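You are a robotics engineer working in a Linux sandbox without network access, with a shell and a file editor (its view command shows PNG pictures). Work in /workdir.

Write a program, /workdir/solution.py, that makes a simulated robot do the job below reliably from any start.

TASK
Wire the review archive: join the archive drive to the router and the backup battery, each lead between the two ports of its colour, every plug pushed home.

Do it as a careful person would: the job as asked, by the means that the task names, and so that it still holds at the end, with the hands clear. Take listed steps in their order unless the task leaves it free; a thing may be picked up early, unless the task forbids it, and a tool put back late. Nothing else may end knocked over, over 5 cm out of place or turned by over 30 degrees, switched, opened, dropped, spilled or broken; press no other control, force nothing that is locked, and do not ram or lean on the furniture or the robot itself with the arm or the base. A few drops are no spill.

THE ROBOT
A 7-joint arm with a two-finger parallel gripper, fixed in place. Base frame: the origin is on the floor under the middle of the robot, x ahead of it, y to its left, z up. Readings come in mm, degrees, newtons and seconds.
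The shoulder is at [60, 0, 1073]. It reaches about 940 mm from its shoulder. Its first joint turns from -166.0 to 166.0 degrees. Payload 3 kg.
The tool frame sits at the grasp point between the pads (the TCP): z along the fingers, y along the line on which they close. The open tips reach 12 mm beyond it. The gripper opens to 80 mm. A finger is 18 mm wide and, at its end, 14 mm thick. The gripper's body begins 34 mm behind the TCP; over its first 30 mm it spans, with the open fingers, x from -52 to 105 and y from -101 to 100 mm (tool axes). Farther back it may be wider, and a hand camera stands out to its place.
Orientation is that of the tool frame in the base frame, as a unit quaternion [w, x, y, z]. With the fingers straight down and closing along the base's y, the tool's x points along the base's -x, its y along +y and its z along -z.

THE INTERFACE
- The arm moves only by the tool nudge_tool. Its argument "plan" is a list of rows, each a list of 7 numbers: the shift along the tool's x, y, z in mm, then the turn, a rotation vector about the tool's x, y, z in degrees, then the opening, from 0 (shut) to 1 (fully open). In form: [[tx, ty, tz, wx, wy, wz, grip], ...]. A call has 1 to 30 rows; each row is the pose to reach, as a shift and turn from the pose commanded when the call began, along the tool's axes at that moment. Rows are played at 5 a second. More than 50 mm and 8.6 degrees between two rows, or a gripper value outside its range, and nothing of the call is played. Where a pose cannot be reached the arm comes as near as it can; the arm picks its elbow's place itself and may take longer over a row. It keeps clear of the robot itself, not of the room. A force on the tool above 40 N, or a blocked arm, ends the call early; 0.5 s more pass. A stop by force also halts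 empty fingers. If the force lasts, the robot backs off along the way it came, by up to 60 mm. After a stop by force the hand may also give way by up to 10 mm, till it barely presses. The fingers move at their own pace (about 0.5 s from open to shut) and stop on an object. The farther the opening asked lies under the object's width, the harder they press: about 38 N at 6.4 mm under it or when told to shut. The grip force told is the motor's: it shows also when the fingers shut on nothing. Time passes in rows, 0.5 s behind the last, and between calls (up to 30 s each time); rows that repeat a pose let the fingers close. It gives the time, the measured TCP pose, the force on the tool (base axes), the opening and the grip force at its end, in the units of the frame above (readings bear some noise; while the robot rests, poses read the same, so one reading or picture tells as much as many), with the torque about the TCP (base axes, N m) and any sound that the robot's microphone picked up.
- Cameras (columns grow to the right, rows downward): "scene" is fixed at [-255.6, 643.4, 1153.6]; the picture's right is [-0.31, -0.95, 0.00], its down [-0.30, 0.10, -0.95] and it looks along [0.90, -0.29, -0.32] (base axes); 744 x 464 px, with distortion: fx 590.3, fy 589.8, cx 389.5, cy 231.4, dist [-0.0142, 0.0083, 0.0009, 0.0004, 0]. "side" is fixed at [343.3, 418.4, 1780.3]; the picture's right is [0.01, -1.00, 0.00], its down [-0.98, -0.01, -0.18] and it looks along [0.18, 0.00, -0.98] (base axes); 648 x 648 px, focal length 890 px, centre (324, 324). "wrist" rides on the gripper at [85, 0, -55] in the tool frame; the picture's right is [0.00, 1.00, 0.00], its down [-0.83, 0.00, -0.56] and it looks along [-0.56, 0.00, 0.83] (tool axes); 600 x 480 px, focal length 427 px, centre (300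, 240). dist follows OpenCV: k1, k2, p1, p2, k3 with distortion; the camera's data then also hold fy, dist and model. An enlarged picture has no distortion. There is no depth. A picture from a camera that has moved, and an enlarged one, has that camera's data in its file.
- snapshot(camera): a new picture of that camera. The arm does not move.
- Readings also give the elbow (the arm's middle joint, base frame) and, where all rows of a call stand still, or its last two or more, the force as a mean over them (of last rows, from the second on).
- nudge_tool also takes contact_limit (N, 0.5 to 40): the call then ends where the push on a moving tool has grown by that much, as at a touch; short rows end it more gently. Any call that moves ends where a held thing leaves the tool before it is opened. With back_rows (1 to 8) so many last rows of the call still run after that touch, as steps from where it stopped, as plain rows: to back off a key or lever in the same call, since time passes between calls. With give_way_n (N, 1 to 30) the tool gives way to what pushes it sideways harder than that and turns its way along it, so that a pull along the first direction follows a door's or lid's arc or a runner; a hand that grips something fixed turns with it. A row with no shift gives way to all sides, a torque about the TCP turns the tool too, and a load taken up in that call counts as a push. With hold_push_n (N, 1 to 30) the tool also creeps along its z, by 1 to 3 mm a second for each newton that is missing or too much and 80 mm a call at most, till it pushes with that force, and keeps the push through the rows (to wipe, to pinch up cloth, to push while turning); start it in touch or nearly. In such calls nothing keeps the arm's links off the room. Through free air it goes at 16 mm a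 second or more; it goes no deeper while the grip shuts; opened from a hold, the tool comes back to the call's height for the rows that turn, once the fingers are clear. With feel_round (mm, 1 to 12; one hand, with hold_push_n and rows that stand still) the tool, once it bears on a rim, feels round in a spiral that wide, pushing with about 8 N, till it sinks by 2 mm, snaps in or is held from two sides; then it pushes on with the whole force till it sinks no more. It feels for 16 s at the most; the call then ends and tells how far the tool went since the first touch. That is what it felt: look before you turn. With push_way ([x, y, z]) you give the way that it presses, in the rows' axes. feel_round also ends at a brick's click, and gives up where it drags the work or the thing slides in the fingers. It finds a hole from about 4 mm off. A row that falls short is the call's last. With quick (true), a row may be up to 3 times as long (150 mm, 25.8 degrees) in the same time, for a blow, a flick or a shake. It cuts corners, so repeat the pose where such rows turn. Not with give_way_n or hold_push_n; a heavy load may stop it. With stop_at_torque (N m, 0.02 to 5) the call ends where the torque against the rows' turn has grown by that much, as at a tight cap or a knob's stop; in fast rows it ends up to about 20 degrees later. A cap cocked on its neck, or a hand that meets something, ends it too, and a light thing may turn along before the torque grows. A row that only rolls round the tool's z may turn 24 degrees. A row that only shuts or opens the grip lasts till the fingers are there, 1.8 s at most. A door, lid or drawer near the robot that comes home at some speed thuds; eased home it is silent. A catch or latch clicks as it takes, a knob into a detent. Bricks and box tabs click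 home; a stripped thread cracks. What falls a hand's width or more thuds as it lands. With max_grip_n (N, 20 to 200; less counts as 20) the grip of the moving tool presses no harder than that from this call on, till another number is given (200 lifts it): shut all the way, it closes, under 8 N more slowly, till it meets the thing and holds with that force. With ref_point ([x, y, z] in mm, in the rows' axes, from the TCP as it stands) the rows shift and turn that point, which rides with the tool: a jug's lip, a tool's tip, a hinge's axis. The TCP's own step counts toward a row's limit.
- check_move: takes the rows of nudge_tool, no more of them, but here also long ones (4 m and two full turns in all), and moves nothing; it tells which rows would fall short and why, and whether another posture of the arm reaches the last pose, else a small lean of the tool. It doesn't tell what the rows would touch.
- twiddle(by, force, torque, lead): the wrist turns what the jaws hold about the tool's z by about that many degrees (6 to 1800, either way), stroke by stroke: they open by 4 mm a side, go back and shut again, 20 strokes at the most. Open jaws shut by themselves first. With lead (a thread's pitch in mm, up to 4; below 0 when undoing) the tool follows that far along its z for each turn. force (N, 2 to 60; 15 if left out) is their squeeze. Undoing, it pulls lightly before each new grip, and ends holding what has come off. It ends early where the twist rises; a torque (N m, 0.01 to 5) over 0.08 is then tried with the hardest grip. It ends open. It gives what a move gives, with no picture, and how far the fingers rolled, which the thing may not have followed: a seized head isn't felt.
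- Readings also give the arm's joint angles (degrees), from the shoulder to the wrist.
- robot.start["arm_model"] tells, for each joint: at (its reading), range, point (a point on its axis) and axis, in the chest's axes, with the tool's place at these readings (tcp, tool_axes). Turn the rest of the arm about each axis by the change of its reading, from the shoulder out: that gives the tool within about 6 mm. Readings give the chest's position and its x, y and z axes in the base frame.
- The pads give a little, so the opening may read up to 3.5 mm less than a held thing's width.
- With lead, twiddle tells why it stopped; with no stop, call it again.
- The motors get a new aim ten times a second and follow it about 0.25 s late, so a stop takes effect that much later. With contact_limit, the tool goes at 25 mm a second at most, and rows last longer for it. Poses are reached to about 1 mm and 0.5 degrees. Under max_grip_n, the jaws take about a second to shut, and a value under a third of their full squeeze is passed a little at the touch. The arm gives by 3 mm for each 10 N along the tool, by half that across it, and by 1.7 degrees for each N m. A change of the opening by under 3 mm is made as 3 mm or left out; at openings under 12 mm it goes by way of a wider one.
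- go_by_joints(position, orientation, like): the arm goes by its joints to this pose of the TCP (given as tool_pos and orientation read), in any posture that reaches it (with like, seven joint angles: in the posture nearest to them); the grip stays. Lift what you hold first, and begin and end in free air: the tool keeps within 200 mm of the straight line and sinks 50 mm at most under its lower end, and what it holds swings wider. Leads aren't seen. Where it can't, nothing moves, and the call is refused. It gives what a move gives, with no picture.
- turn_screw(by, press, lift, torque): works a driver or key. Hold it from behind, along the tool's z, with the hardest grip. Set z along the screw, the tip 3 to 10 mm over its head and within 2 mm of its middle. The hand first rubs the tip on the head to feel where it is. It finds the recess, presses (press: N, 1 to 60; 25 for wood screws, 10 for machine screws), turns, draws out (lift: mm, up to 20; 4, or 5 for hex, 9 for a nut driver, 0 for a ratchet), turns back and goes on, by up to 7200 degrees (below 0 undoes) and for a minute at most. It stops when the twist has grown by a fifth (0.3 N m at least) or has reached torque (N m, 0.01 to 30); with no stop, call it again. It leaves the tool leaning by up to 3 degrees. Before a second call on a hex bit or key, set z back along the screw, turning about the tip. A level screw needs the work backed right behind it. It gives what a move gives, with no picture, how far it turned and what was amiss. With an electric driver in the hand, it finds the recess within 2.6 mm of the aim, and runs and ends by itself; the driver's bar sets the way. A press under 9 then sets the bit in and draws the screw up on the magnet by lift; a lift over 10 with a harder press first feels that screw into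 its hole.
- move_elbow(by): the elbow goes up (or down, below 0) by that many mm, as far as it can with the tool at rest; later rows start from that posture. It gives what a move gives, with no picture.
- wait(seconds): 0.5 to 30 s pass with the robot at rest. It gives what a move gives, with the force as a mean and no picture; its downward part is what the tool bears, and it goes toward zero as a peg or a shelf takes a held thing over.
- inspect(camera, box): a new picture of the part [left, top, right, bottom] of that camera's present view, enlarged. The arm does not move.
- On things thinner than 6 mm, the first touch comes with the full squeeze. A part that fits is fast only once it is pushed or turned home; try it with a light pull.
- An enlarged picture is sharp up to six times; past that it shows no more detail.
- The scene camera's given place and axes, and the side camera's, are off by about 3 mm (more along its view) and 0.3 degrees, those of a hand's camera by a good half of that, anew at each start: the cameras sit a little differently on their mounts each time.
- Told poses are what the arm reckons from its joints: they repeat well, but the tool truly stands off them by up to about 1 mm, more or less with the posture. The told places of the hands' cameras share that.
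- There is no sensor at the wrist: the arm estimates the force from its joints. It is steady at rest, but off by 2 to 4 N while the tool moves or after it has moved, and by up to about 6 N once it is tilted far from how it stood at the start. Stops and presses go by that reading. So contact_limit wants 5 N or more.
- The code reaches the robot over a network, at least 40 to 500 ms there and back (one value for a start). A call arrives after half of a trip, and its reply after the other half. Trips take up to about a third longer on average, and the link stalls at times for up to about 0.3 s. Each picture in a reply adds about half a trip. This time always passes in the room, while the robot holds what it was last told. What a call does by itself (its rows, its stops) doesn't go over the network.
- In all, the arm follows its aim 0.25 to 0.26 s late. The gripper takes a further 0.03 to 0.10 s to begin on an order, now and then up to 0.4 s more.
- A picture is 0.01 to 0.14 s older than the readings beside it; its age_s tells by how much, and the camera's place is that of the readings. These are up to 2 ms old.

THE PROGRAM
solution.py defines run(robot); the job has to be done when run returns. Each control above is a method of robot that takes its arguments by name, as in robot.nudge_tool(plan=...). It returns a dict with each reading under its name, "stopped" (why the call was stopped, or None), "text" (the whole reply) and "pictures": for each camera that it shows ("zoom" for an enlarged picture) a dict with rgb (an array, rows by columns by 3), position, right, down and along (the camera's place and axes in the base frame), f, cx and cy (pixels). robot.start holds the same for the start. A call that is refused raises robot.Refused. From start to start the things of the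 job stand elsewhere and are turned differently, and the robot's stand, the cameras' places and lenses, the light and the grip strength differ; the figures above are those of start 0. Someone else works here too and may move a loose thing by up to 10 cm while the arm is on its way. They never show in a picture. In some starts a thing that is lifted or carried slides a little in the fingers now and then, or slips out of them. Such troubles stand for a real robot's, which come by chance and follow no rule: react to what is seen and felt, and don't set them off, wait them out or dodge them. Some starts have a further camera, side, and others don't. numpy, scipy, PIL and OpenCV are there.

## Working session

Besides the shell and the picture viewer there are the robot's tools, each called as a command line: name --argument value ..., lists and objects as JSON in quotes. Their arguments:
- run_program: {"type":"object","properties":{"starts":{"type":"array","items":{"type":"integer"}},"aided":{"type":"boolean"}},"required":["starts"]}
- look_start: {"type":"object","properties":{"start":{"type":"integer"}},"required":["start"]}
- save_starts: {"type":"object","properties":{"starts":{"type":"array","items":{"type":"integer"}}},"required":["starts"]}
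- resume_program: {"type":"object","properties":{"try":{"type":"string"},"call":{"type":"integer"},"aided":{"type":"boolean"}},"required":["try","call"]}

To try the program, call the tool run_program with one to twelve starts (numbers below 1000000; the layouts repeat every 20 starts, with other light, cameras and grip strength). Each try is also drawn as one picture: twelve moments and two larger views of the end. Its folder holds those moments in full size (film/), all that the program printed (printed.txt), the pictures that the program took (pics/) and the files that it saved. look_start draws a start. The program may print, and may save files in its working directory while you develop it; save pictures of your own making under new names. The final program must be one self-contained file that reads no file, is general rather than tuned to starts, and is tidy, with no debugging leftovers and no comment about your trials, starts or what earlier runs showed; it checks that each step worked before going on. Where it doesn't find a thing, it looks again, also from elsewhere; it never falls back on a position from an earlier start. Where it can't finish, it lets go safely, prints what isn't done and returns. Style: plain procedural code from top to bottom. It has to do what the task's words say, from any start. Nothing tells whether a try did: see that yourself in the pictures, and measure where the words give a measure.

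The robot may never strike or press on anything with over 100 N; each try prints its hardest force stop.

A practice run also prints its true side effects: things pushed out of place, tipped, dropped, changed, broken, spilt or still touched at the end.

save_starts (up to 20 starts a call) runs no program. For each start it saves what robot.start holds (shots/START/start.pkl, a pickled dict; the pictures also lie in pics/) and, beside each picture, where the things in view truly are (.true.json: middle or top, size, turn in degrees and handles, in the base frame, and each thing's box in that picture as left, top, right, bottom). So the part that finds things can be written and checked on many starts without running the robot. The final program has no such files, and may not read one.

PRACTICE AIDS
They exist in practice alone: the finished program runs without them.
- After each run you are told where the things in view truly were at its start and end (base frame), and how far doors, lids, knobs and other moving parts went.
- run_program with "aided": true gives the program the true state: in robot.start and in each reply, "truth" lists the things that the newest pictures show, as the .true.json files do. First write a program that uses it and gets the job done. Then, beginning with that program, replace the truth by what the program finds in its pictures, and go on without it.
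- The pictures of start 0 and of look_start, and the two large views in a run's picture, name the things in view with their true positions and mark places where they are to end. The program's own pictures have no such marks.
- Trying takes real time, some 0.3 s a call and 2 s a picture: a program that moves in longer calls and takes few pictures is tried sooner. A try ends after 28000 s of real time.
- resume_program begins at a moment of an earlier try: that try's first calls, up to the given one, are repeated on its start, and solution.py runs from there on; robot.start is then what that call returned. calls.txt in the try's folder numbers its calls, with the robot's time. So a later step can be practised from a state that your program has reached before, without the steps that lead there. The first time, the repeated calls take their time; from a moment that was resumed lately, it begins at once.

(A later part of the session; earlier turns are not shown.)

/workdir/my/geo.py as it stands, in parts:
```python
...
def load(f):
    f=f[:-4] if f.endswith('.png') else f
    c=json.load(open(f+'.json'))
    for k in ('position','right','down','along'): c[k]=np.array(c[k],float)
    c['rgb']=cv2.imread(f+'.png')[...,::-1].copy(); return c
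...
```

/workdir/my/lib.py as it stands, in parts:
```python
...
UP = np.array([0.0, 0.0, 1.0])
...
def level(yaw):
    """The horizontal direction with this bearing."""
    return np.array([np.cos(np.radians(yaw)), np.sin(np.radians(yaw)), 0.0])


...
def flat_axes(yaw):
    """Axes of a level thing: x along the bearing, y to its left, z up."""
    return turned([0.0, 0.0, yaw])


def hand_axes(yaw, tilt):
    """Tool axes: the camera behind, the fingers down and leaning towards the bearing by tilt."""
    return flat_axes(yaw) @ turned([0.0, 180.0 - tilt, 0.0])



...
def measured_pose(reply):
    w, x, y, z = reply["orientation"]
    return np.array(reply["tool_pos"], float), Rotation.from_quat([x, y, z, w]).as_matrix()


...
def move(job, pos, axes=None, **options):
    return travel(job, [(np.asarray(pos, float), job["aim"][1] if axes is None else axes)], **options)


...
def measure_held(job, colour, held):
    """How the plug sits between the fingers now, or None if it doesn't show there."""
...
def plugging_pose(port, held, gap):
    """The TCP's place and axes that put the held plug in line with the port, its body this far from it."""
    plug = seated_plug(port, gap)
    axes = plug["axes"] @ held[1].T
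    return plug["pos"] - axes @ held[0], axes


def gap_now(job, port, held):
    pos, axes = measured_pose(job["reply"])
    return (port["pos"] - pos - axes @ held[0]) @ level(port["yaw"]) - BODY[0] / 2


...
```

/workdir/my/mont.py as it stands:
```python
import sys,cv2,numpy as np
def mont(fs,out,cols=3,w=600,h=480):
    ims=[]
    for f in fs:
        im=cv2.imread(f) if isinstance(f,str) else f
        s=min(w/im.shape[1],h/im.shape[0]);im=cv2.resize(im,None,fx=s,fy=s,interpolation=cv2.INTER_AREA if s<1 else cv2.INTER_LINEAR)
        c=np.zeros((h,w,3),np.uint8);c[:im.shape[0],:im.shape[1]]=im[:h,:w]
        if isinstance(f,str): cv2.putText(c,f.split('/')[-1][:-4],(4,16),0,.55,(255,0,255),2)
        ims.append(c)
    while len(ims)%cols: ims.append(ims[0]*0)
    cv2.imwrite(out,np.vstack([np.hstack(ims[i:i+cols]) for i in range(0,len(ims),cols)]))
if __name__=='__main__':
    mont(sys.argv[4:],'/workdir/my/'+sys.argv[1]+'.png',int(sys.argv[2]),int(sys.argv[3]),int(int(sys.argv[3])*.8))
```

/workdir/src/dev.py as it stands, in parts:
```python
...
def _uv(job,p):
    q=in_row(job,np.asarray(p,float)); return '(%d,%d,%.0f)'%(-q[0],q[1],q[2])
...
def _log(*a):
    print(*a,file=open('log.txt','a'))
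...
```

```bash
cd /workdir && cat runs/011_start5/log.txt; python3 my/draw.py runs/011_start5/map*.pkl
```

```text
mount [-2.14 -1.37  4.82 -0.27  0.04 -0.12] desk 737.6 yaw 45.1 z [785.3, 786.1, 785.5, 785.5, 785.6, 785.8, 785.8] y [-1.4, 0.3, -0.4, -0.2, -0.0, 0.6, 1.1]
MAP 1 t=53 b(-275,164,6)102 b(53,84,6)-77 g(-108,154,6)86 g(269,183,6)-93 r(52,189,6)-85 r(-325,204,6)90 | in: 
     ! (139,110,17) t=62 F [1.0, -1.6, -0.1] op 3.8 stopped in row 8: the force on the tool changed by as much as was asked; th []
mount [-2.14  0.93  2.95 -0.23  0.04 -0.12] desk 740.5 yaw 45.1 z [788.2, 788.7, 788.2, 788.3, 788.4, 788.6, 788.7] y [-1.3, 0.0, -0.4, -0.2, -0.1, 0.7, 1.2]
MAP 2 t=80 b(-276,163,6)102 b(53,83,6)-77 g(270,182,6)-93 g(-108,153,6)82 r(-325,204,6)90 r(53,188,6)-85 | in: 
     fit 2 [ 1.  -0.8 -1. ] [-0.9 -2.7 -2.7] 0.89
  GRIP r(53,188,6)-85 [15.0, 5.0, 5.0, 32.0] op 15.0 [-1.7  0.  13.1] pitch 15.0
  LAY (63,215,0) -91 True
MAP 3 t=127 b(-275,163,6)102 b(53,83,6)-73 g(270,183,6)-93 g(-108,153,6)82 r(64,214,6)-89 r(-313,201,6)86 | in: 
     fit 2 [ 1.  -0.3 -1. ] [-1.  -2.  -1.7] 0.87
  GRIP g(270,183,6)-93 [15.0, 2.2, 5.0, 34.0] op 15.0 [-2.4  0.  10.4] pitch 15.0
  LAY (409,155,0) -90 True
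MAP 4 t=178 b(-276,163,6)102 b(53,83,6)-73 g(32,156,6)90 g(410,154,6)-85 r(64,214,6)-89 r(-314,201,6)86 | in: 
     fit 2 [ 0.7 -0.2  0.4] [ 0.2 -2.3  1.1] 0.87
  GRIP b(-276,163,6)102 [15.0, 2.2, 5.0, 34.0] op 15.0 [-2.4  0.  10.4] pitch 15.0
  LAY (-409,160,0) 99 True
MAP 5 t=230 b(-409,159,6)94 b(-75,107,6)-81 g(31,156,6)90 g(410,154,6)-89 r(64,214,6)-89 r(-313,201,6)86 | in: 
     fit 2 [0.6 0.1 0.5] [-0.4 -1.   0.1] 0.87
  GRIP b(-75,107,6)-81 [15.0, 2.2, 5.0, 34.0] op 15.0 [-2.4 -0.  10.5] pitch 15.0
     fit 1 [ 1.1 -0.2 -0.7] [ 0.  -0.8 -0.7] 0.91
  HELD [-3.2 -0.2 11.5] pitch 14.2 op 15.0
     truth [-2.7 -0.6 11.8] tilt 90 [836.0, 849.0] hand tilt 15.2
  ENTER True gap 9.7 F [-2.4, -2.7, 0.3]
     ! (-60,20,58) t=262 F [-5.7, -6.8, 3.0] op 15.0 None ['heard: snap']
  PUSH True gap 1.0 F 24 t=264
MAP 6 t=282 b(-308,161,6)86 g(410,154,6)-89 g(32,156,6)90 r(-313,201,6)86 r(64,214,6)-89 | in: b1.5
     fit 2 [ 1.9 -0.3 -0.5] [-1.4 -3.2 -0.9] 0.82
  GRIP b(-308,161,6)86 [15.0, 2.2, 5.0, 26.0] op 15.0 [-2.4  0.  10.3] pitch 15.0
     fit 1 [-1.  -0.1 -0.2] [-0.1 -0.5 -0.4] 0.88
  HELD [-1.4 -0.1 10.2] pitch 14.5 op 15.0
     truth [-2.1 -0.7 10.5] tilt 90 [837.0, 850.0] hand tilt 15.1
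  ENTER True gap 9.7 F [-1.4, -2.2, 0.8]
     ! (-170,18,58) t=320 F [-6.3, -8.0, 1.7] op 15.0 None ['heard: snap']
  PUSH True gap 0.2 F 13 t=321
MAP 7 t=338 g(410,154,6)-89 g(32,156,6)86 r(63,214,6)-89 r(-314,201,6)86 | in: b-1.6 b1.7
     fit 2 [ 2.7 -0.2 -1.5] [ 0.3 -9.9  3.5] 0.82
  GRIP g(32,156,6)86 [15.0, 2.2, 5.0, 34.0] op 15.0 [-2.5  0.   9.7] pitch 15.0
     fit 1 [-1.5 -0.   1.3] [-0.2 -0.8 -1.7] 0.86
  HELD [-1.3 -0.   8.1] pitch 14.2 op 15.0
     truth [-1.3 -0.8  9.2] tilt 90 [839.0, 852.0] hand tilt 15.1
     ! (0,26,54) t=369 F [0.2, -2.0, -0.3] op 15.0 stopped in row 5: the force on the tool changed by as much as was asked; th []
  ENTER False gap 9.9 F [0.2, -2.0, -0.3]
     fit 1 [0.5 0.2 0.2] [-0.1 -1.5 -0.7] 0.88
  HELD [-1.9  0.2  8. ] pitch 12.6 op 15.0
     truth [-1.6 -0.   8.3] tilt 90 [840.0, 853.0] hand tilt 14.1
  ENTER False gap 7.4 F [-4.1, -5.1, 0.7]
     fit 1 [ 0.2 -0.  -0.3] [-0.   0.3 -0.9] 0.88
  HELD [-2.1  0.2  8.4] pitch 12.9 op 15.0
     truth [-2.3 -0.4  9.1] tilt 89 [839.0, 853.0] hand tilt 12.6
     ! (0,23,56) t=394 F [0.2, -2.3, -0.6] op 15.0 stopped in row 9: the force on the tool changed by as much as was asked; th []
  ENTER False gap 7.2 F [0.2, -2.3, -0.6]
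  LAY (32,156,0) 86 True
MAP 8 t=429 g(406,178,6)-77 g(31,155,6)78 r(-313,201,6)86 r(64,214,6)-89 | in: b-2.4 b1.2
     fit 2 [ 2.6  0.1 -1.3] [ 0.9 -5.   4.1] 0.87
  GRIP g(31,155,6)78 [15.0, 2.2, 5.0, 34.0] op 15.0 [-2.4  0.  10.2] pitch 15.0
     fit 1 [-0.5  0.  -0.2] [-0.2 -0.7  0. ] 0.88
  HELD [-1.9  0.  10.2] pitch 14.3 op 15.0
     truth [-1.3 -0.2 10.3] tilt 90 [837.0, 850.0] hand tilt 15.1
     ! (0,26,57) t=461 F [1.2, -1.5, 0.2] op 15.0 stopped in row 6: the force on the tool changed by as much as was asked; th []
  ENTER False gap 9.7 F [1.2, -1.5, 0.2]
     fit 1 [-0.2  0.2  0.2] [ 0.   0.2 -0.3] 0.86
  HELD [-1.8  0.2 10. ] pitch 14.5 op 15.0
     truth [-1.8 -0.4 10.4] tilt 89 [837.0, 851.0] hand tilt 14.5
     ! (0,26,58) t=472 F [-0.1, -0.5, 0.3] op 15.0 stopped in row 6: the force on the tool changed by as much as was asked; th []
  ENTER False gap 9.3 F [-0.1, -0.5, 0.3]
     fit 1 [ 0.2  0.1 -0.3] [-0.1 -0.4 -0.2] 0.88
  HELD [-1.9  0.3 10.3] pitch 14.1 op 15.0
     truth [-1.4 -0.1 11. ] tilt 89 [836.0, 850.0] hand tilt 14.4
     ! (0,26,57) t=484 F [0.7, -1.3, 0.3] op 15.0 stopped in row 6: the force on the tool changed by as much as was asked; th []
  ENTER False gap 9.7 F [0.7, -1.3, 0.3]
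  LAY (31,155,0) 78 True
MAP 9 t=518 g(401,197,6)-77 g(31,153,6)70 r(64,214,6)-89 r(-314,201,6)86 | in: b-3.1 b1.0
     fit 2 [ 2.6  0.1 -0.7] [ 0.4 -3.   2.5] 0.88
  GRIP g(31,153,6)70 [15.0, 2.2, 5.0, 34.0] op 15.0 [-2.4 -0.  10.3] pitch 15.0
     fit 1 [-1.   0.1  0.1] [ 0.  -0.9 -0.3] 0.88
  HELD [-1.4  0.1 10. ] pitch 14.1 op 15.0
     truth [-0.9 -0.5 10.8] tilt 90 [837.0, 850.0] hand tilt 14.9
     ! (0,26,57) t=549 F [0.3, -1.7, 0.3] op 15.0 stopped in row 6: the force on the tool changed by as much as was asked; th []
  ENTER False gap 9.9 F [0.3, -1.7, 0.3]
     fit 1 [ 0.1 -0.2 -0.1] [ 0.  -0.4 -0.3] 0.88
  HELD [-1.4 -0.  10.1] pitch 13.7 op 15.0
     truth [-1.2 -0.1 10.5] tilt 89 [837.0, 851.0] hand tilt 13.9
     ! (0,23,58) t=562 F [0.3, -1.3, 0.6] op 15.0 stopped in row 9: the force on the tool changed by as much as was asked; th []
  ENTER False gap 7.1 F [0.3, -1.3, 0.6]
     fit 1 [ 0.1 -0.3  0.2] [-0.2 -0.1 -0.3] 0.88
  HELD [-1.6 -0.3 10. ] pitch 13.6 op 15.0
     truth [-0.7 -1.1 10.7] tilt 89 [836.0, 850.0] hand tilt 13.7
     ! (0,25,58) t=573 F [0.4, -0.2, 2.6] op 15.0 stopped in row 6: the force on the tool changed by as much as was asked; th []
  ENTER False gap 9.1 F [0.4, -0.2, 2.6]
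  LAY (31,153,0) 70 True
MAP 10 t=607 g(396,226,6)-85 g(31,153,6)66 r(64,214,6)-89 r(-314,201,6)86 | in: b-2.6 b0.9
     fit 2 [ 2.5  0.2 -1.1] [-0.3 -2.3  0.8] 0.87
  GRIP g(31,153,6)66 [15.0, 2.2, 5.0, 34.0] op 15.0 [-2.4  0.  10.4] pitch 15.0
     fit 1 [-0.1  0.6  0.4] [-0.3 -0.7 -0.3] 0.88
  HELD [-2.4  0.6 10. ] pitch 14.3 op 15.0
     truth [-2.   0.4 10.9] tilt 90 [837.0, 850.0] hand tilt 15.0
     ! (0,26,58) t=638 F [1.7, -1.6, 2.4] op 15.0 stopped in row 6: the force on the tool changed by as much as was asked; th []
  ENTER False gap 8.9 F [1.7, -1.6, 2.4]
     fit 1 [-0.4 -0.3 -0.4] [-0.1 -0.  -0.3] 0.88
  HELD [-2.   0.3 10.3] pitch 14.3 op 15.0
     truth [-1.5  0.  11.3] tilt 89 [836.0, 849.0] hand tilt 14.4
     ! (0,25,57) t=650 F [-0.2, -1.1, 1.6] op 15.0 stopped in row 7: the force on the tool changed by as much as was asked; th []
  ENTER False gap 8.4 F [-0.2, -1.1, 1.6]
     fit 1 [-0.  -0.2  0. ] [-0.1 -1.  -0.4] 0.88
  HELD [-1.9  0.2 10.3] pitch 13.2 op 15.0
     truth [-2.1 -0.3 10.9] tilt 90 [835.0, 849.0] hand tilt 14.4
     ! (0,26,57) t=661 F [0.4, -0.1, 1.7] op 15.0 stopped in row 6: the force on the tool changed by as much as was asked; th []
  ENTER False gap 9.2 F [0.4, -0.1, 1.7]
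  LAY (31,153,0) 66 True
MAP 11 t=695 g(29,151,6)58 g(385,246,6)-81 r(64,214,6)-89 r(-314,201,6)86 | in: b-3.0 b1.2
     fit 2 [ 2.2 -0.  -1.1] [-1.2 -3.1  1. ] 0.82
  GRIP g(29,151,6)58 [15.0, 2.2, 5.0, 34.0] op 15.0 [-2.4 -0.  10.3] pitch 15.0
     fit 1 [-1.3  0.3  0.2] [-0.1 -0.8 -0.3] 0.88
  HELD [-1.2  0.3  9.8] pitch 14.2 op 15.0
     truth [-1.4 -0.4 10.2] tilt 90 [837.0, 850.0] hand tilt 15.1
     ! (0,25,58) t=726 F [0.5, -0.8, 1.4] op 15.0 stopped in row 6: the force on the tool changed by as much as was asked; th []
  ENTER False gap 9.4 F [0.5, -0.8, 1.4]
     fit 1 [-0.3 -0.1  0.1] [-0.1  0.3 -0.6] 0.86
  HELD [-0.9  0.3  9.7] pitch 14.5 op 15.0
     truth [-0.6 -0.6 10.1] tilt 89 [836.0, 850.0] hand tilt 14.3
     ! (0,25,57) t=737 F [1.0, -1.4, 2.5] op 15.0 stopped in row 5: the force on the tool changed by as much as was asked; th []
  ENTER False gap 9.2 F [1.0, -1.4, 2.5]
     fit 1 [ 0.2 -0.3  0.1] [ 0.  -0.3 -0.5] 0.86
  HELD [-1.1 -0.   9.6] pitch 14.2 op 15.0
     truth [-0.8 -0.5  9.9] tilt 89 [836.0, 849.0] hand tilt 14.7
     ! (0,25,56) t=749 F [1.4, -0.9, -0.9] op 15.0 stopped in row 8: the force on the tool changed by as much as was asked; th []
  ENTER False gap 9.0 F [1.4, -0.9, -0.9]
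  LAY (29,151,0) 58 True
MAP 12 t=783 g(371,261,6)-81 g(27,150,6)50 r(64,214,6)-89 r(-313,201,6)86 | in: b-1.1 b1.1
     fit 2 [ 1.9  0.3 -0.7] [ 0.  -2.2  1.5] 0.87
  GRIP g(27,150,6)50 [15.0, 2.2, 5.0, 34.0] op 15.0 [-2.4 -0.  10.4] pitch 15.0
     fit 1 [-1.   0.5 -0.5] [-0.3 -0.8 -0.4] 0.88
  HELD [-1.3  0.5 10.6] pitch 14.2 op 15.0
     truth [-0.5 -0.3 11.5] tilt 90 [837.0, 850.0] hand tilt 15.0
     ! (0,25,58) t=813 F [1.0, -2.5, 1.2] op 15.0 stopped in row 6: the force on the tool changed by as much as was asked; th []
  ENTER False gap 9.3 F [1.0, -2.5, 1.2]
     fit 1 [-0.1 -0.2 -0.2] [-0.3 -0.1 -0.5] 0.88
  HELD [-1.1  0.3 10.8] pitch 14.1 op 15.0
     truth [-0.5 -0.3 11.7] tilt 89 [835.0, 849.0] hand tilt 14.1
     ! (0,25,58) t=824 F [1.2, -0.4, 1.2] op 15.0 stopped in row 6: the force on the tool changed by as much as was asked; th []
  ENTER False gap 9.2 F [1.2, -0.4, 1.2]
     fit 1 [-0.1 -0.1  0.4] [-0.1  0.1 -0.5] 0.88
  HELD [-1.2  0.2 10.4] pitch 14.1 op 15.0
     truth [-0.9 -0.7 10.4] tilt 89 [836.0, 849.0] hand tilt 14.1
     ! (0,26,58) t=836 F [1.2, -0.2, -1.2] op 15.0 stopped in row 6: the force on the tool changed by as much as was asked; th []
  ENTER False gap 9.9 F [1.2, -0.2, -1.2]
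     ! (34,156,44) t=854 F [0.8, -1.5, 0.5] op 26.2 None ['heard: thud, thud']
  LAY (27,150,0) 50 True
MAP 13 t=870 r(61,260,6)-97 r(-312,201,6)86 | in: b-4.3 b1.0
     fit 2 [ 0.8 -0.5 -0.7] [-1.5 -2.8 -3. ] 0.89
  GRIP r(61,260,6)-97 [15.0, 2.2, 5.0, 34.0] op 15.0 [-2.4  0.  10.3] pitch 15.0
     fit 1 [0.4 0.2 0.3] [ 0.2 -1.1 -0.8] 0.88
  HELD [-2.9  0.2 10.2] pitch 13.9 op 15.0
     truth [-2.8  0.  10.6] tilt 90 [837.0, 850.0] hand tilt 14.8
     ! (240,27,58) t=908 F [0.3, -1.2, 1.4] op 15.0 stopped in row 7: the force on the tool changed by as much as was asked; th []
  ENTER False gap 8.0 F [0.3, -1.2, 1.4]
     fit 1 [-0.1 -0.1 -0.2] [ 0.1  0.1 -0.9] 0.88
  HELD [-2.8  0.1 10.3] pitch 14.0 op 15.0
     truth [-2.5 -0.2 10.6] tilt 89 [836.0, 850.0] hand tilt 13.8
  ENTER True gap 7.4 F [-1.2, -2.3, 1.4]
     ! (240,18,58) t=924 F [-20.7, -16.7, 7.9] op 15.0 None ['heard: snap']
  PUSH True gap -0.5 F 28 t=924
MAP 14 t=942 r(-35,214,6)94 | in: b-1.6 b1.7 r0.6
     fit 2 [ 2.5 -0.5 -1.5] [-0.3 -7.3  2.6] 0.84
  GRIP r(-35,214,6)94 [15.0, 2.2, 5.0, 34.0] op 15.0 [-2.5 -0.  10. ] pitch 15.0
     fit 1 [-1.7 -0.   2. ] [-0.2 -0.9 -1.7] 0.86
  HELD [-1.4 -0.   7.6] pitch 14.1 op 15.0
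     truth [-1.9 -0.1  8.4] tilt 90 [839.0, 852.0] hand tilt 15.0
     ! (60,24,56) t=978 F [0.0, -2.1, 1.0] op 15.0 stopped in row 8: the force on the tool changed by as much as was asked; th []
  ENTER False gap 8.5 F [0.0, -2.1, 1.0]
     fit 1 [-0.  -0.2 -0.3] [-0.5  0.3 -2.4] 0.88
  HELD [-1.3 -0.2  7.9] pitch 14.5 op 15.0
     truth [-0.9 -0.2  9.1] tilt 89 [837.0, 851.0] hand tilt 14.1
     ! (60,26,56) t=989 F [1.2, -1.0, 2.7] op 15.0 stopped in row 5: the force on the tool changed by as much as was asked; th []
  ENTER False gap 10.2 F [1.2, -1.0, 2.7]
     fit 1 [-0.2  0.1 -0.1] [ 0.  -0.5 -0.7] 0.86
  HELD [-1.1 -0.1  7.9] pitch 14.0 op 15.0
     truth [-0.8 -0.6  8.7] tilt 90 [837.0, 851.0] hand tilt 14.4
     ! (60,25,55) t=1001 F [1.9, -2.5, 2.0] op 15.0 stopped in row 8: the force on the tool changed by as much as was asked; th []
  ENTER False gap 9.9 F [1.9, -2.5, 2.0]
  LAY (-35,214,0) 94 True
MAP 15 t=1040 r(-34,213,6)94 | in: b-2.3 b1.5 r1.1
     fit 2 [ 3.1  0.1 -1.3] [ 0.8 -6.7  3.8] 0.84
  GRIP r(-34,213,6)94 [15.0, 2.2, 5.0, 34.0] op 15.0 [-2.5 -0.  10. ] pitch 15.0
     fit 1 [-1.7 -0.1  0. ] [-0.1 -0.5 -1.1] 0.84
  HELD [-0.9 -0.1  9.6] pitch 14.5 op 15.0
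     truth [-0.8 -0.5 10.4] tilt 90 [837.0, 851.0] hand tilt 15.0
     ! (60,26,57) t=1075 F [1.3, -1.3, 1.7] op 15.0 stopped in row 6: the force on the tool changed by as much as was asked; th []
  ENTER False gap 9.9 F [1.3, -1.3, 1.7]
     fit 1 [0.2 0.1 0.1] [-0.1 -0.  -0.6] 0.86
  HELD [-1.  -0.   9.5] pitch 14.5 op 15.0
     truth [-0.6 -0.2 10.1] tilt 89 [836.0, 850.0] hand tilt 14.5
     ! (60,26,57) t=1086 F [0.6, -0.5, 2.0] op 15.0 stopped in row 6: the force on the tool changed by as much as was asked; th []
  ENTER False gap 9.9 F [0.6, -0.5, 2.0]
     fit 1 [0.1 0.  0.3] [ 0.1 -0.  -0.6] 0.86
  HELD [-1.2 -0.   9.2] pitch 14.5 op 15.0
     truth [-1.3 -0.8 10.2] tilt 89 [836.0, 850.0] hand tilt 14.5
     ! (60,25,57) t=1098 F [-0.7, -2.0, 1.1] op 15.0 stopped in row 8: the force on the tool changed by as much as was asked; th []
  ENTER False gap 9.4 F [-0.7, -2.0, 1.1]
  LAY (-34,213,0) 94 True
MAP 16 t=1138 r(-32,213,6)94 | in: b-1.2 b1.2 r-0.2
     fit 2 [ 2.6 -0.  -1.4] [ 0.1 -8.7  3.1] 0.84
  GRIP r(-32,213,6)94 [15.0, 2.2, 5.0, 34.0] op 15.0 [-2.5 -0.   9.8] pitch 15.0
     fit 1 [-1.7 -0.1  0. ] [-0.  -0.8 -0.4] 0.84
  HELD [-0.8 -0.1  9.4] pitch 14.2 op 15.0
     truth [-0.3 -0.1 10. ] tilt 90 [838.0, 851.0] hand tilt 15.0
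     ! (60,26,57) t=1172 F [0.3, -0.2, 1.8] op 15.0 stopped in row 5: the force on the tool changed by as much as was asked; th []
  ENTER False gap 10.1 F [0.3, -0.2, 1.8]
     fit 1 [ 0.1  0.1 -0.1] [ 0.2  0.2 -0.6] 0.86
  HELD [-0.9 -0.   9.5] pitch 14.3 op 15.0
     truth [-1.1 -0.9 10.2] tilt 89 [836.0, 850.0] hand tilt 14.3
     ! (60,26,57) t=1183 F [0.3, -0.8, 1.8] op 15.0 stopped in row 6: the force on the tool changed by as much as was asked; th []
  ENTER False gap 9.8 F [0.3, -0.8, 1.8]
     fit 1 [-0.1 -0.1 -0. ] [ 0.2  0.  -0.7] 0.86
  HELD [-0.8 -0.1  9.5] pitch 14.4 op 15.0
     truth [-0.6 -0.2 10.3] tilt 89 [836.0, 850.0] hand tilt 14.3
     ! (59,26,57) t=1194 F [1.9, -0.8, 1.8] op 15.0 stopped in row 6: the force on the tool changed by as much as was asked; th []
  ENTER False gap 10.0 F [1.9, -0.8, 1.8]
  LAY (-32,213,0) 94 True
MAP 17 t=1234 r(-30,216,6)98 | in: b-2.4 b1.3 r-0.4
     fit 2 [ 2.8 -0.7 -1.2] [-1.4 -5.  -0.8] 0.82
  GRIP r(-30,216,6)98 [15.0, 2.2, 5.0, 34.0] op 15.0 [-2.4  0.  10.2] pitch 15.0
     fit 1 [-1.6  0.   0.5] [ 0.  -0.7 -0.6] 0.86
  HELD [-1.   0.   9.2] pitch 14.3 op 15.0
     truth [-1.  -0.5 10.5] tilt 90 [838.0, 851.0] hand tilt 15.2
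     ! (60,26,57) t=1268 F [1.2, -0.1, 0.2] op 15.0 stopped in row 6: the force on the tool changed by as much as was asked; th []
  ENTER False gap 10.5 F [1.2, -0.1, 0.2]
     fit 1 [ 0.   0.3 -0.1] [ 0.2  0.1 -0.6] 0.84
  HELD [-1.   0.3  9.3] pitch 14.4 op 15.0
     truth [-0.6 -0.1 10. ] tilt 89 [837.0, 851.0] hand tilt 14.2
     ! (60,26,57) t=1280 F [-0.2, -0.9, -0.2] op 15.0 stopped in row 6: the force on the tool changed by as much as was asked; th []
  ENTER False gap 10.0 F [-0.2, -0.9, -0.2]
     fit 1 [-0.5 -0.4 -0.1] [ 0.1  0.1 -0.7] 0.86
  HELD [-0.5 -0.1  9.3] pitch 14.5 op 15.0
     truth [-0.4 -0.7 10.5] tilt 89 [837.0, 850.0] hand tilt 14.5
     ! (60,26,57) t=1291 F [1.2, -2.0, 2.4] op 15.0 stopped in row 6: the force on the tool changed by as much as was asked; th []
  ENTER False gap 10.4 F [1.2, -2.0, 2.4]
  LAY (-30,216,0) 98 True
MAP 18 t=1330 r(-30,216,6)98 | in: b-2.8 b0.9 r0.1
     fit 2 [ 2.8 -0.2 -1.3] [-0.6 -6.5  0.8] 0.84
  GRIP r(-30,216,6)98 [15.0, 2.2, 5.0, 34.0] op 15.0 [-2.5 -0.  10. ] pitch 15.0
     fit 1 [-2.   0.   0.7] [-0.2 -0.8 -1.2] 0.86
  HELD [-0.7  0.   8.8] pitch 14.2 op 15.0
     truth [-0.8 -0.8 10. ] tilt 90 [838.0, 851.0] hand tilt 15.1
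     ! (60,26,57) t=1364 F [1.1, 0.2, 2.4] op 15.0 stopped in row 6: the force on the tool changed by as much as was asked; th []
  ENTER False gap 10.2 F [1.1, 0.2, 2.4]
     fit 1 [-0.2  0.3 -0.4] [-0.   0.3 -0.6] 0.86
  HELD [-0.4  0.4  9.1] pitch 14.5 op 15.0
     truth [-0.1  0.  10.2] tilt 89 [836.0, 850.0] hand tilt 14.0
     ! (60,25,57) t=1375 F [-1.1, -0.4, 2.1] op 15.0 stopped in row 5: the force on the tool changed by as much as was asked; th []
  ENTER False gap 10.0 F [-1.1, -0.4, 2.1]
     fit 1 [ 0.4 -0.4 -0.2] [-0.1 -0.1 -0.6] 0.86
  HELD [-0.7 -0.   9.4] pitch 14.3 op 15.0
     truth [-0.3 -0.8  9.8] tilt 89 [836.0, 850.0] hand tilt 14.5
     ! (59,25,57) t=1387 F [1.0, -2.1, 1.6] op 15.0 stopped in row 7: the force on the tool changed by as much as was asked; th []
  ENTER False gap 10.0 F [1.0, -2.1, 1.6]
  LAY (-30,216,0) 98 True
MAP 19 t=1426 r(-28,217,6)98 | in: b-2.5 b1.7 r-0.0
```

View /workdir/runs/011_start5/film.png

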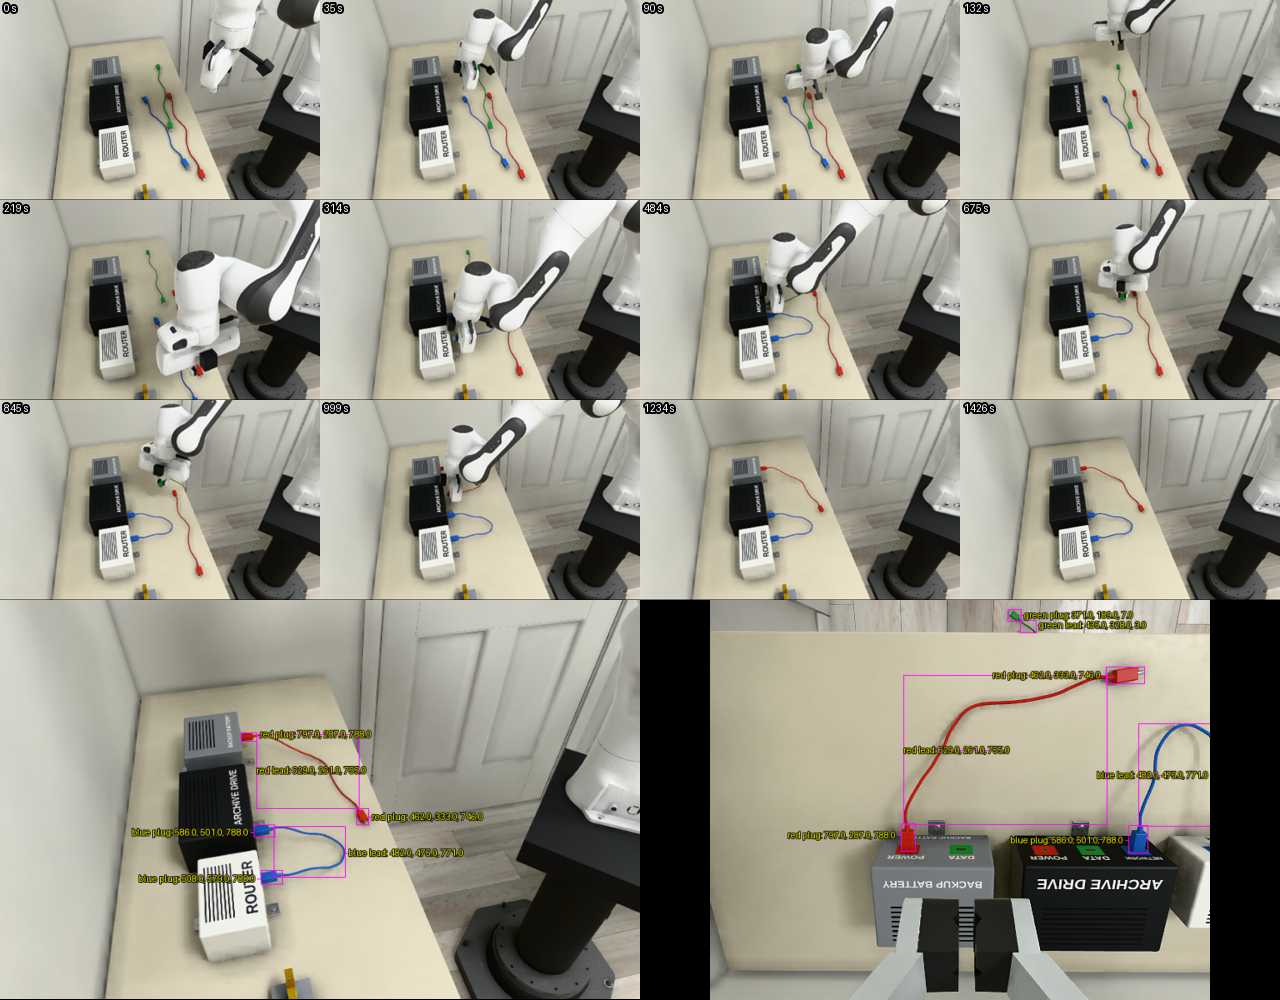

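```bash
cd /workdir && ls runs/011_start5/pics | grep -v json | head -80; sed -n 150,215p runs/011_start5/calls.txt | cut -c1-170
```

```text
000_scene.png
000_side.png
000_wrist.png
001_scene.png
003_wrist.png
005_wrist.png
008_wrist.png
010_wrist.png
012_wrist.png
015_wrist.png
017_wrist.png
020_wrist.png
021_zoom.png
023_wrist.png
024_zoom.png
026_wrist.png
027_zoom.png
030_wrist.png
031_zoom.png
033_wrist.png
034_zoom.png
037_wrist.png
038_zoom.png
040_wrist.png
041_zoom.png
044_wrist.png
045_zoom.png
050_wrist.png
052_wrist.png
055_wrist.png
066_wrist.png
069_wrist.png
071_wrist.png
075_wrist.png
078_wrist.png
095_wrist.png
098_wrist.png
100_wrist.png
104_wrist.png
106_wrist.png
124_wrist.png
126_wrist.png
129_wrist.png
132_wrist.png
135_wrist.png
151_wrist.png
153_wrist.png
155_wrist.png
159_wrist.png
161_wrist.png
168_wrist.png
169_zoom.png
170_wrist.png
182_wrist.png
184_wrist.png
187_wrist.png
190_wrist.png
192_wrist.png
199_wrist.png
200_zoom.png
201_wrist.png
214_wrist.png
216_wrist.png
218_wrist.png
221_wrist.png
223_wrist.png
230_wrist.png
231_zoom.png
232_wrist.png
238_wrist.png
239_zoom.png
240_wrist.png
245_wrist.png
246_zoom.png
247_wrist.png
262_wrist.png
264_wrist.png
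266_wrist.png
270_wrist.png
272_wrist.png
150 274.3 s nudge_tool
151 276.4 s go_by_joints
152 276.5 s snapshot
153 278.9 s go_by_joints
154 279.0 s snapshot
155 281.7 s go_by_joints
156 281.9 s snapshot
157 285.9 s go_by_joints
158 287.1 s nudge_tool
159 287.3 s snapshot
160 292.1 s nudge_tool
161 292.3 s snapshot
162 294.2 s nudge_tool
163 296.8 s nudge_tool
164 297.9 s nudge_tool
165 307.2 s nudge_tool
166 310.0 s nudge_tool
167 310.2 s snapshot
168 310.3 s inspect
169 310.6 s snapshot
170 314.3 s nudge_tool
171 316.7 s nudge_tool
172 319.5 s nudge_tool
173 320.6 s nudge_tool
174 322.0 s nudge_tool
175 323.9 s nudge_tool
176 328.7 s nudge_tool
177 329.7 s nudge_tool
178 330.7 s nudge_tool
179 332.9 s go_by_joints
180 333.1 s snapshot
181 335.4 s go_by_joints
182 335.6 s snapshot
183 338.3 s go_by_joints
184 338.4 s snapshot
185 342.4 s go_by_joints
186 343.6 s nudge_tool
187 343.7 s snapshot
188 347.9 s nudge_tool
189 348.0 s snapshot
190 349.9 s nudge_tool
191 352.6 s nudge_tool
192 353.6 s nudge_tool
193 362.4 s nudge_tool
194 363.4 s nudge_tool
195 363.5 s snapshot
196 363.7 s inspect
197 363.9 s snapshot
198 367.8 s nudge_tool
199 369.4 s nudge_tool
200 371.2 s nudge_tool
201 374.6 s nudge_tool
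202 374.8 s snapshot
203 375.0 s inspect
204 375.2 s snapshot
205 379.1 s nudge_tool
206 381.5 s nudge_tool
207 383.4 s nudge_tool
208 386.7 s nudge_tool
209 386.9 s snapshot
210 387.1 s inspect
211 387.2 s snapshot
212 391.2 s nudge_tool
213 394.1 s nudge_tool
214 395.9 s nudge_tool
215 403.5 s nudge_tool
```

```bash
cd /workdir && p=runs/011_start5/pics; python3 my/mont.py m 3 520 $p/169_zoom.png $p/200_zoom.png $p/231_zoom.png $p/230_wrist.png $p/024_zoom.png $p/027_zoom.png $p/031_zoom.png $p/038_zoom.png $p/041_zoom.png
```

```text
(no output)
```

View /workdir/my/m.png

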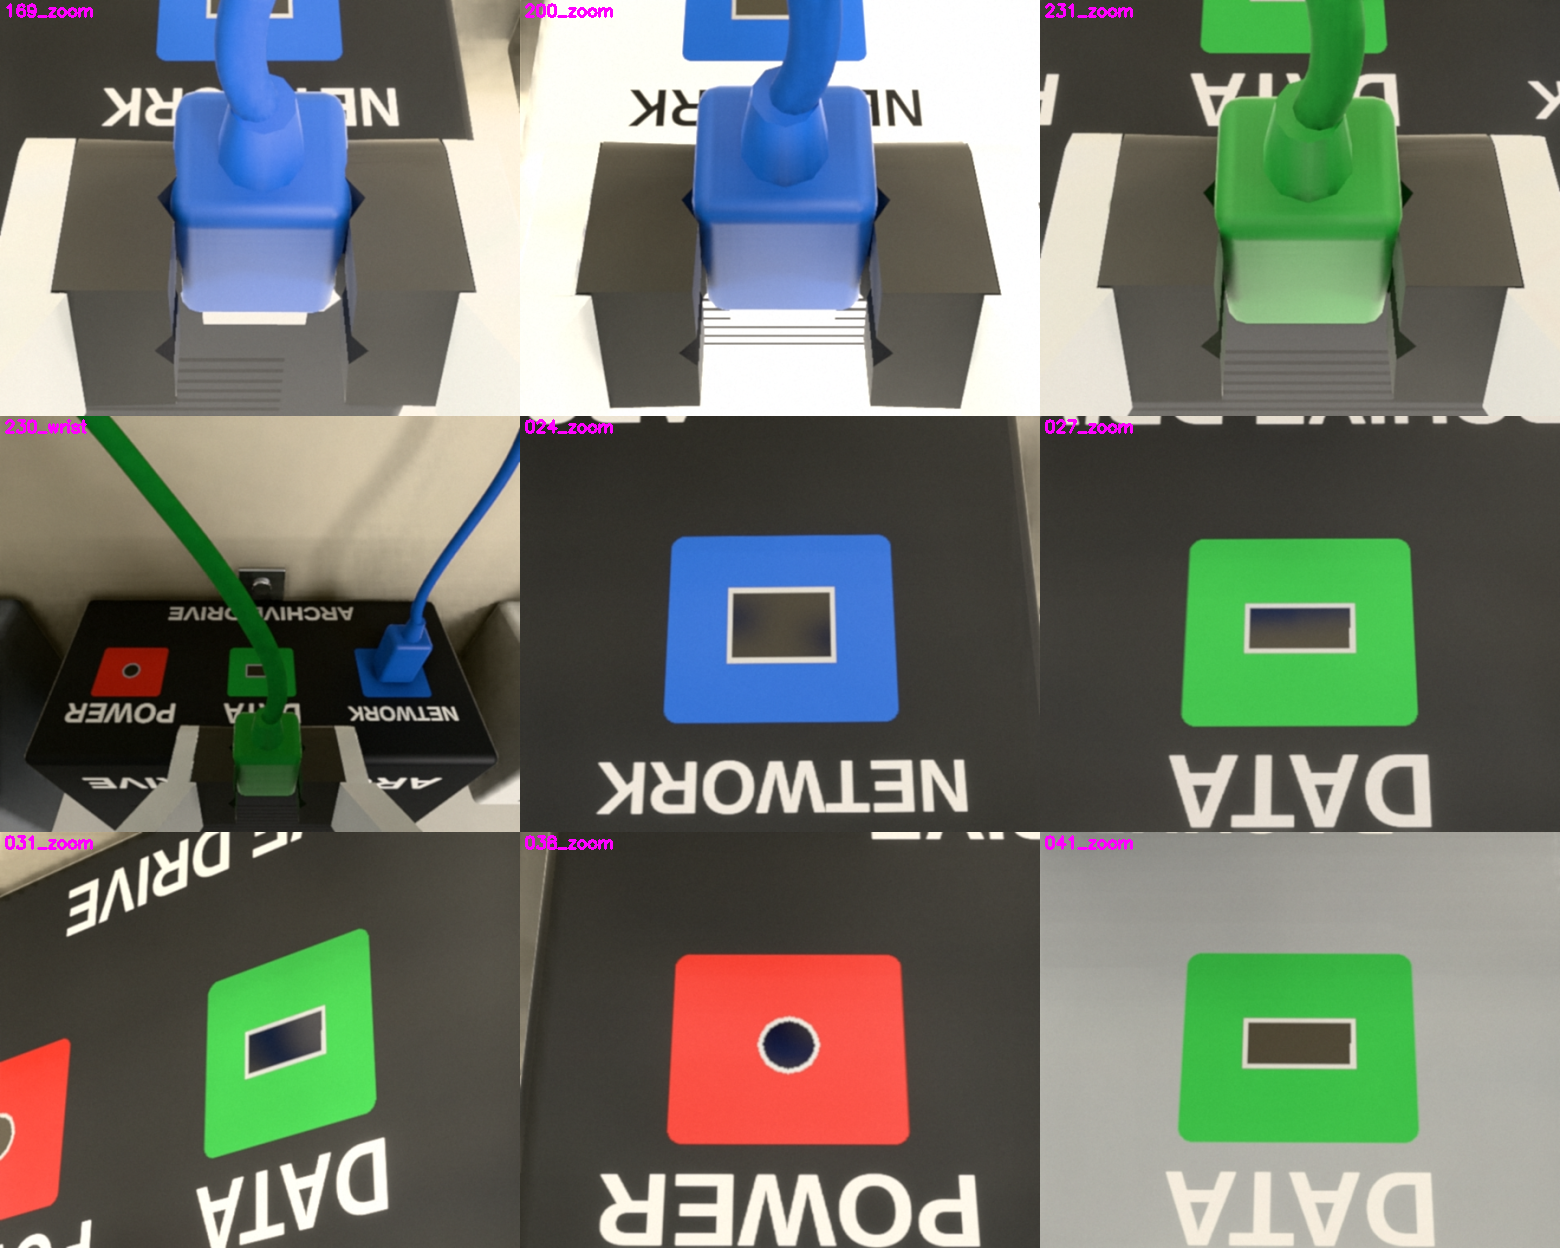

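```bash
cd /workdir && cat my/draw.py | head -30; cat > src/x_probe.py <<'EOF'

def _load(robot,f):
    job=_pk.load(open(f,'rb')); job['robot']=robot; job['reply']=robot.start; job['aim']=measured_pose(robot.start); job['grip']=0.0; job['tries']=Counter()
    return job
def run(robot):
    job=_load(robot,'/workdir/runs/011_start5/map07.pkl')
    port=[p for p in job['ports'] if p['colour']=='green'][0]
    _log(_uv(job,port['pos']))
    held=(np.array([-1.3,0,8.1]),hand_axes(0,14.2).T)
    for dz in (0,1,-1,2):
      for dy in (0,-1,1):
        p={**port,'pos':port['pos']+UP*dz+level(port['yaw']+90)*dy}
        move(job,*plugging_pose(p,held,13),step=4)
        move(job,*plugging_pose(p,held,4),step=1,contact_limit=7.0)
        r=job['reply']
        _log('dz',dz,'dy',dy,'gap %.1f'%gap_now(job,port,held),r['ft_force'],r['stopped'] is not None)
        move(job,*plugging_pose(p,held,14),step=4)
      h=measure_held(job,'green',held) if move(job,*plugging_pose(port,held,33),step=6) else None
EOF
cat my/lib.py src/dev.py src/x_probe.py > solution.py
```

```text
import sys; sys.path.insert(0,'/workdir/my')
import pickle,glob
from lib import *
def loadjob(f):
    job=pickle.load(open(f,'rb'));job['views']=[with_masks(v) for v in job['views']];read_map(job);return job
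def top(job,label='',s=0.9,cloud=False):
    x,y=np.meshgrid(np.arange(480,-480,-1/s),np.arange(-30,300,1/s));P=from_row(job,x,y,4.0)
    ims=[sample(v['rgb'],project(v,P)) for v in job['views']]
    vs=sorted(range(3),key=lambda i:-in_row(job,job['views'][i]['pos'])[0])
    im=np.where((x>0)[...,None],ims[vs[0]],ims[vs[2]])[...,::-1].copy()
    def px(p): q=in_row(job,p);return np.stack([(480-q[...,0])*s,(q[...,1]+30)*s],-1).round().astype(int)
    if cloud:
        im=(im*0.35+160).astype(np.uint8)
        for c,pts in job['cords'].items():
            col=cv2.applyColorMap(np.clip((pts[:,2]-job['desk'])*4.5,0,255).astype(np.uint8)[:,None],cv2.COLORMAP_JET)[:,0]
            for p,k in zip(px(pts),col): cv2.circle(im,tuple(map(int,p)),0,tuple(map(int,k)))
    for p in job['plugs']: cv2.arrowedLine(im,tuple(map(int,px(p['pos']))),tuple(map(int,px(p['pos']+30*p['axes'][:,0]))),(0,0,0),1)
    cv2.putText(im,label,(5,im.shape[0]-8),0,0.6,(255,0,255),2);return im
def sheet(ims,cols,name):
    while len(ims)%cols: ims.append(ims[0]*0)
    cv2.imwrite(f'/workdir/my/{name}.png',np.vstack([np.hstack(ims[i:i+cols]) for i in range(0,len(ims),cols)]))
if __name__=='__main__':
    cloud='-c' in sys.argv;fs=[a for a in sys.argv[1:] if a!='-c']
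    cols=2 if len(fs)<=8 else 3
    sheet([top(loadjob(f) if cloud else pickle.load(open(f,'rb')),f.split('/')[-2]+' '+f[-6:-4],0.9 if cols==2 else 0.66,cloud) for f in fs],cols,'maps')
```

resume_program --try "011_start5" --call 197 --aided true

```text
start 5: the program ran to its end; ended at 426 s after 52 calls; force stops 0; side effects: ar green lead a is still touched; picture: runs/012_start5/film.png
truly, at the start (base frame, mm): blue lead middle [470.0, 457.0, 743.0]; blue plug middle [323.0, 547.0, 746.0], turned 59.0 degrees; blue plug middle [618.0, 368.0, 746.0], turned -121.0 degrees; green lead middle [576.0, 291.0, 743.0]; green plug middle [451.0, 435.0, 746.0], turned 41.0 degrees; green plug middle [699.0, 146.0, 746.0], turned -139.0 degrees; red lead middle [403.0, 425.0, 743.0]; red plug middle [261.0, 553.0, 746.0], turned 47.0 degrees; red plug middle [542.0, 295.0, 746.0], turned -133.0 degrees; medium star middle [363.0, 712.0, 779.0], turned -45.0 degrees; large star middle [319.0, 756.0, 790.0], turned -45.0 degrees
truly, at the end (base frame, mm): blue lead middle [482.0, 475.0, 771.0]; blue plug middle [508.0, 579.0, 788.0], turned -45.0 degrees; blue plug middle [586.0, 501.0, 788.0], turned -45.0 degrees; green lead middle [603.0, 277.0, 757.0]; green plug middle [604.0, 434.0, 789.0], turned -45.0 degrees; green plug middle [720.0, 144.0, 746.0], turned -128.0 degrees; red lead middle [401.0, 407.0, 743.0]; red plug middle [271.0, 546.0, 746.0], turned 43.0 degrees; red plug middle [531.0, 268.0, 746.0], turned -136.0 degrees; medium star middle [363.0, 712.0, 779.0], turned -45.0 degrees; large star middle [319.0, 756.0, 790.0], turned -45.0 degrees
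```

```bash
cd /workdir && grep -v '^     !' runs/012_start5/log.txt; python3 - <<'EOF'
import pickle,numpy as np
j=pickle.load(open('/workdir/runs/011_start5/map07.pkl','rb'))
for p in j['ports']: print(p['colour'],p['pos'].round(2),round(p['yaw'],2))
EOF
```

```text
(0,0,48)
dz 0 dy 0 gap 9.8 [0.5, -2.9, 0.8] True
dz 0 dy -1 gap 8.8 [1.0, -0.4, 1.3] True
dz 0 dy 1 gap 10.5 [1.1, -0.7, -0.6] True
     fit 1 [ 0.8  0.5 -0.1] [-0.  -1.1 -0.2] 0.88
  HELD [-2.   0.5  8.4] pitch 13.1 op 15.0
     truth [-1.8 -0.3  9.3] tilt 90 [782.0, 795.0] hand tilt 14.2
dz 1 dy 0 gap 7.4 [0.5, -2.0, -0.5] True
dz 1 dy -1 gap 9.0 [1.1, -1.1, -1.3] True
dz 1 dy 1 gap 7.5 [1.2, -1.1, -0.5] True
     fit 1 [ 0.4  0.4 -0.2] [ 0.1  0.8 -0.5] 0.86
  HELD [-1.7  0.4  8.4] pitch 15.0 op 15.0
     truth [-1.5  0.   8.8] tilt 88 [782.0, 796.0] hand tilt 13.9
dz -1 dy 0 gap 9.9 [0.6, -0.3, 0.8] True
dz -1 dy -1 gap 9.9 [0.7, -0.6, -0.2] True
dz -1 dy 1 gap 8.8 [-1.6, -3.7, 2.2] True
     fit 1 [0.3 0.5 0.5] [ 0.1 -3.2 -0.1] 0.88
  HELD [-1.7  0.5  7.7] pitch 11.0 op 15.0
     truth [-1.3 -0.2  8.8] tilt 89 [780.0, 794.0] hand tilt 13.9
dz 2 dy 0 gap 7.3 [0.7, -1.4, -0.4] True
dz 2 dy -1 gap 8.7 [0.8, -1.2, -1.5] True
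dz 2 dy 1 gap 7.5 [-0.5, -1.9, -2.2] True
     fit 1 [0.4 0.1 0. ] [-0.1  2.6 -0.5] 0.89
  HELD [-1.7  0.1  8.2] pitch 16.8 op 15.0
     truth [-1.2  0.2  8.7] tilt 86 [781.0, 797.0] hand tilt 14.0
yellow [467.   637.4  788.16] 45.7
blue [515.99 586.82 788.69] 44.7
blue [594.04 509.65 788.24] 44.8
green [636.54 467.12 788.3 ] 45.08
red [679.07 424.62 788.41] 45.0
green [756.35 346.58 788.6 ] 45.26
red [805.63 296.9  788.67] 45.4
```

```bash
cd /workdir && cat > src/x_probe.py <<'EOF'

def _load(robot,f):
    job=_pk.load(open(f,'rb')); job['robot']=robot; job['reply']=robot.start; job['aim']=measured_pose(robot.start); job['grip']=0.0; job['tries']=Counter()
    return job
def run(robot):
    job=_load(robot,'/workdir/runs/011_start5/map07.pkl')
    port=[p for p in job['ports'] if p['colour']=='green'][0]
    held=(np.array([-1.3,0,8.1]),hand_axes(0,14.2).T)
    for dz,dy in ((0,0),(-1.5,0),(0,-2),(3,0),(1,2.5)):
        p={**port,'pos':port['pos']+UP*dz+level(port['yaw']+90)*dy}
        move(job,*plugging_pose(p,held,12),step=4)
        way=job['aim'][1].T@level(port['yaw'])
        r=robot.nudge_tool(plan=[[0,0,0,0,0,0,0]]*10,hold_push_n=10,feel_round=3,push_way=way.tolist())
        job['aim']=measured_pose(r);job['reply']=r
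        pos,axes=measured_pose(r)
        _log('dz',dz,'dy',dy,'gap %.1f'%gap_now(job,port,held),'off',((pos+axes@held[0]-port['pos'])@flat_axes(port['yaw'])).round(2),r['ft_force'],r['text'][:600])
        move(job,pos-level(port['yaw'])*14,step=2)
        h=measure_held(job,'green',held) if move(job,*plugging_pose(port,held,33),step=6) else None
        held=h or held
EOF
cat my/lib.py src/dev.py src/x_probe.py > solution.py
```

```text
(no output)
```

resume_program --try "011_start5" --call 197 --aided true

```text
start 5: the program ran to its end; ended at 443 s after 32 calls; force stops 2, the hardest at 62 N; side effects: ar green lead a is still touched; picture: runs/013_start5/film.png
truly, at the start (base frame, mm): blue lead middle [470.0, 457.0, 743.0]; blue plug middle [323.0, 547.0, 746.0], turned 59.0 degrees; blue plug middle [618.0, 368.0, 746.0], turned -121.0 degrees; green lead middle [576.0, 291.0, 743.0]; green plug middle [451.0, 435.0, 746.0], turned 41.0 degrees; green plug middle [699.0, 146.0, 746.0], turned -139.0 degrees; red lead middle [403.0, 425.0, 743.0]; red plug middle [261.0, 553.0, 746.0], turned 47.0 degrees; red plug middle [542.0, 295.0, 746.0], turned -133.0 degrees; medium star middle [363.0, 712.0, 779.0], turned -45.0 degrees; large star middle [319.0, 756.0, 790.0], turned -45.0 degrees
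truly, at the end (base frame, mm): blue lead middle [482.0, 475.0, 771.0]; blue plug middle [508.0, 579.0, 788.0], turned -45.0 degrees; blue plug middle [586.0, 501.0, 788.0], turned -45.0 degrees; green lead middle [616.0, 287.0, 778.0]; green plug middle [614.0, 442.0, 799.0], turned -45.0 degrees; green plug middle [719.0, 144.0, 746.0], turned -133.0 degrees; red lead middle [401.0, 407.0, 743.0]; red plug middle [271.0, 546.0, 746.0], turned 43.0 degrees; red plug middle [531.0, 268.0, 746.0], turned -136.0 degrees; medium star middle [363.0, 712.0, 779.0], turned -45.0 degrees; large star middle [319.0, 756.0, 790.0], turned -45.0 degrees
```

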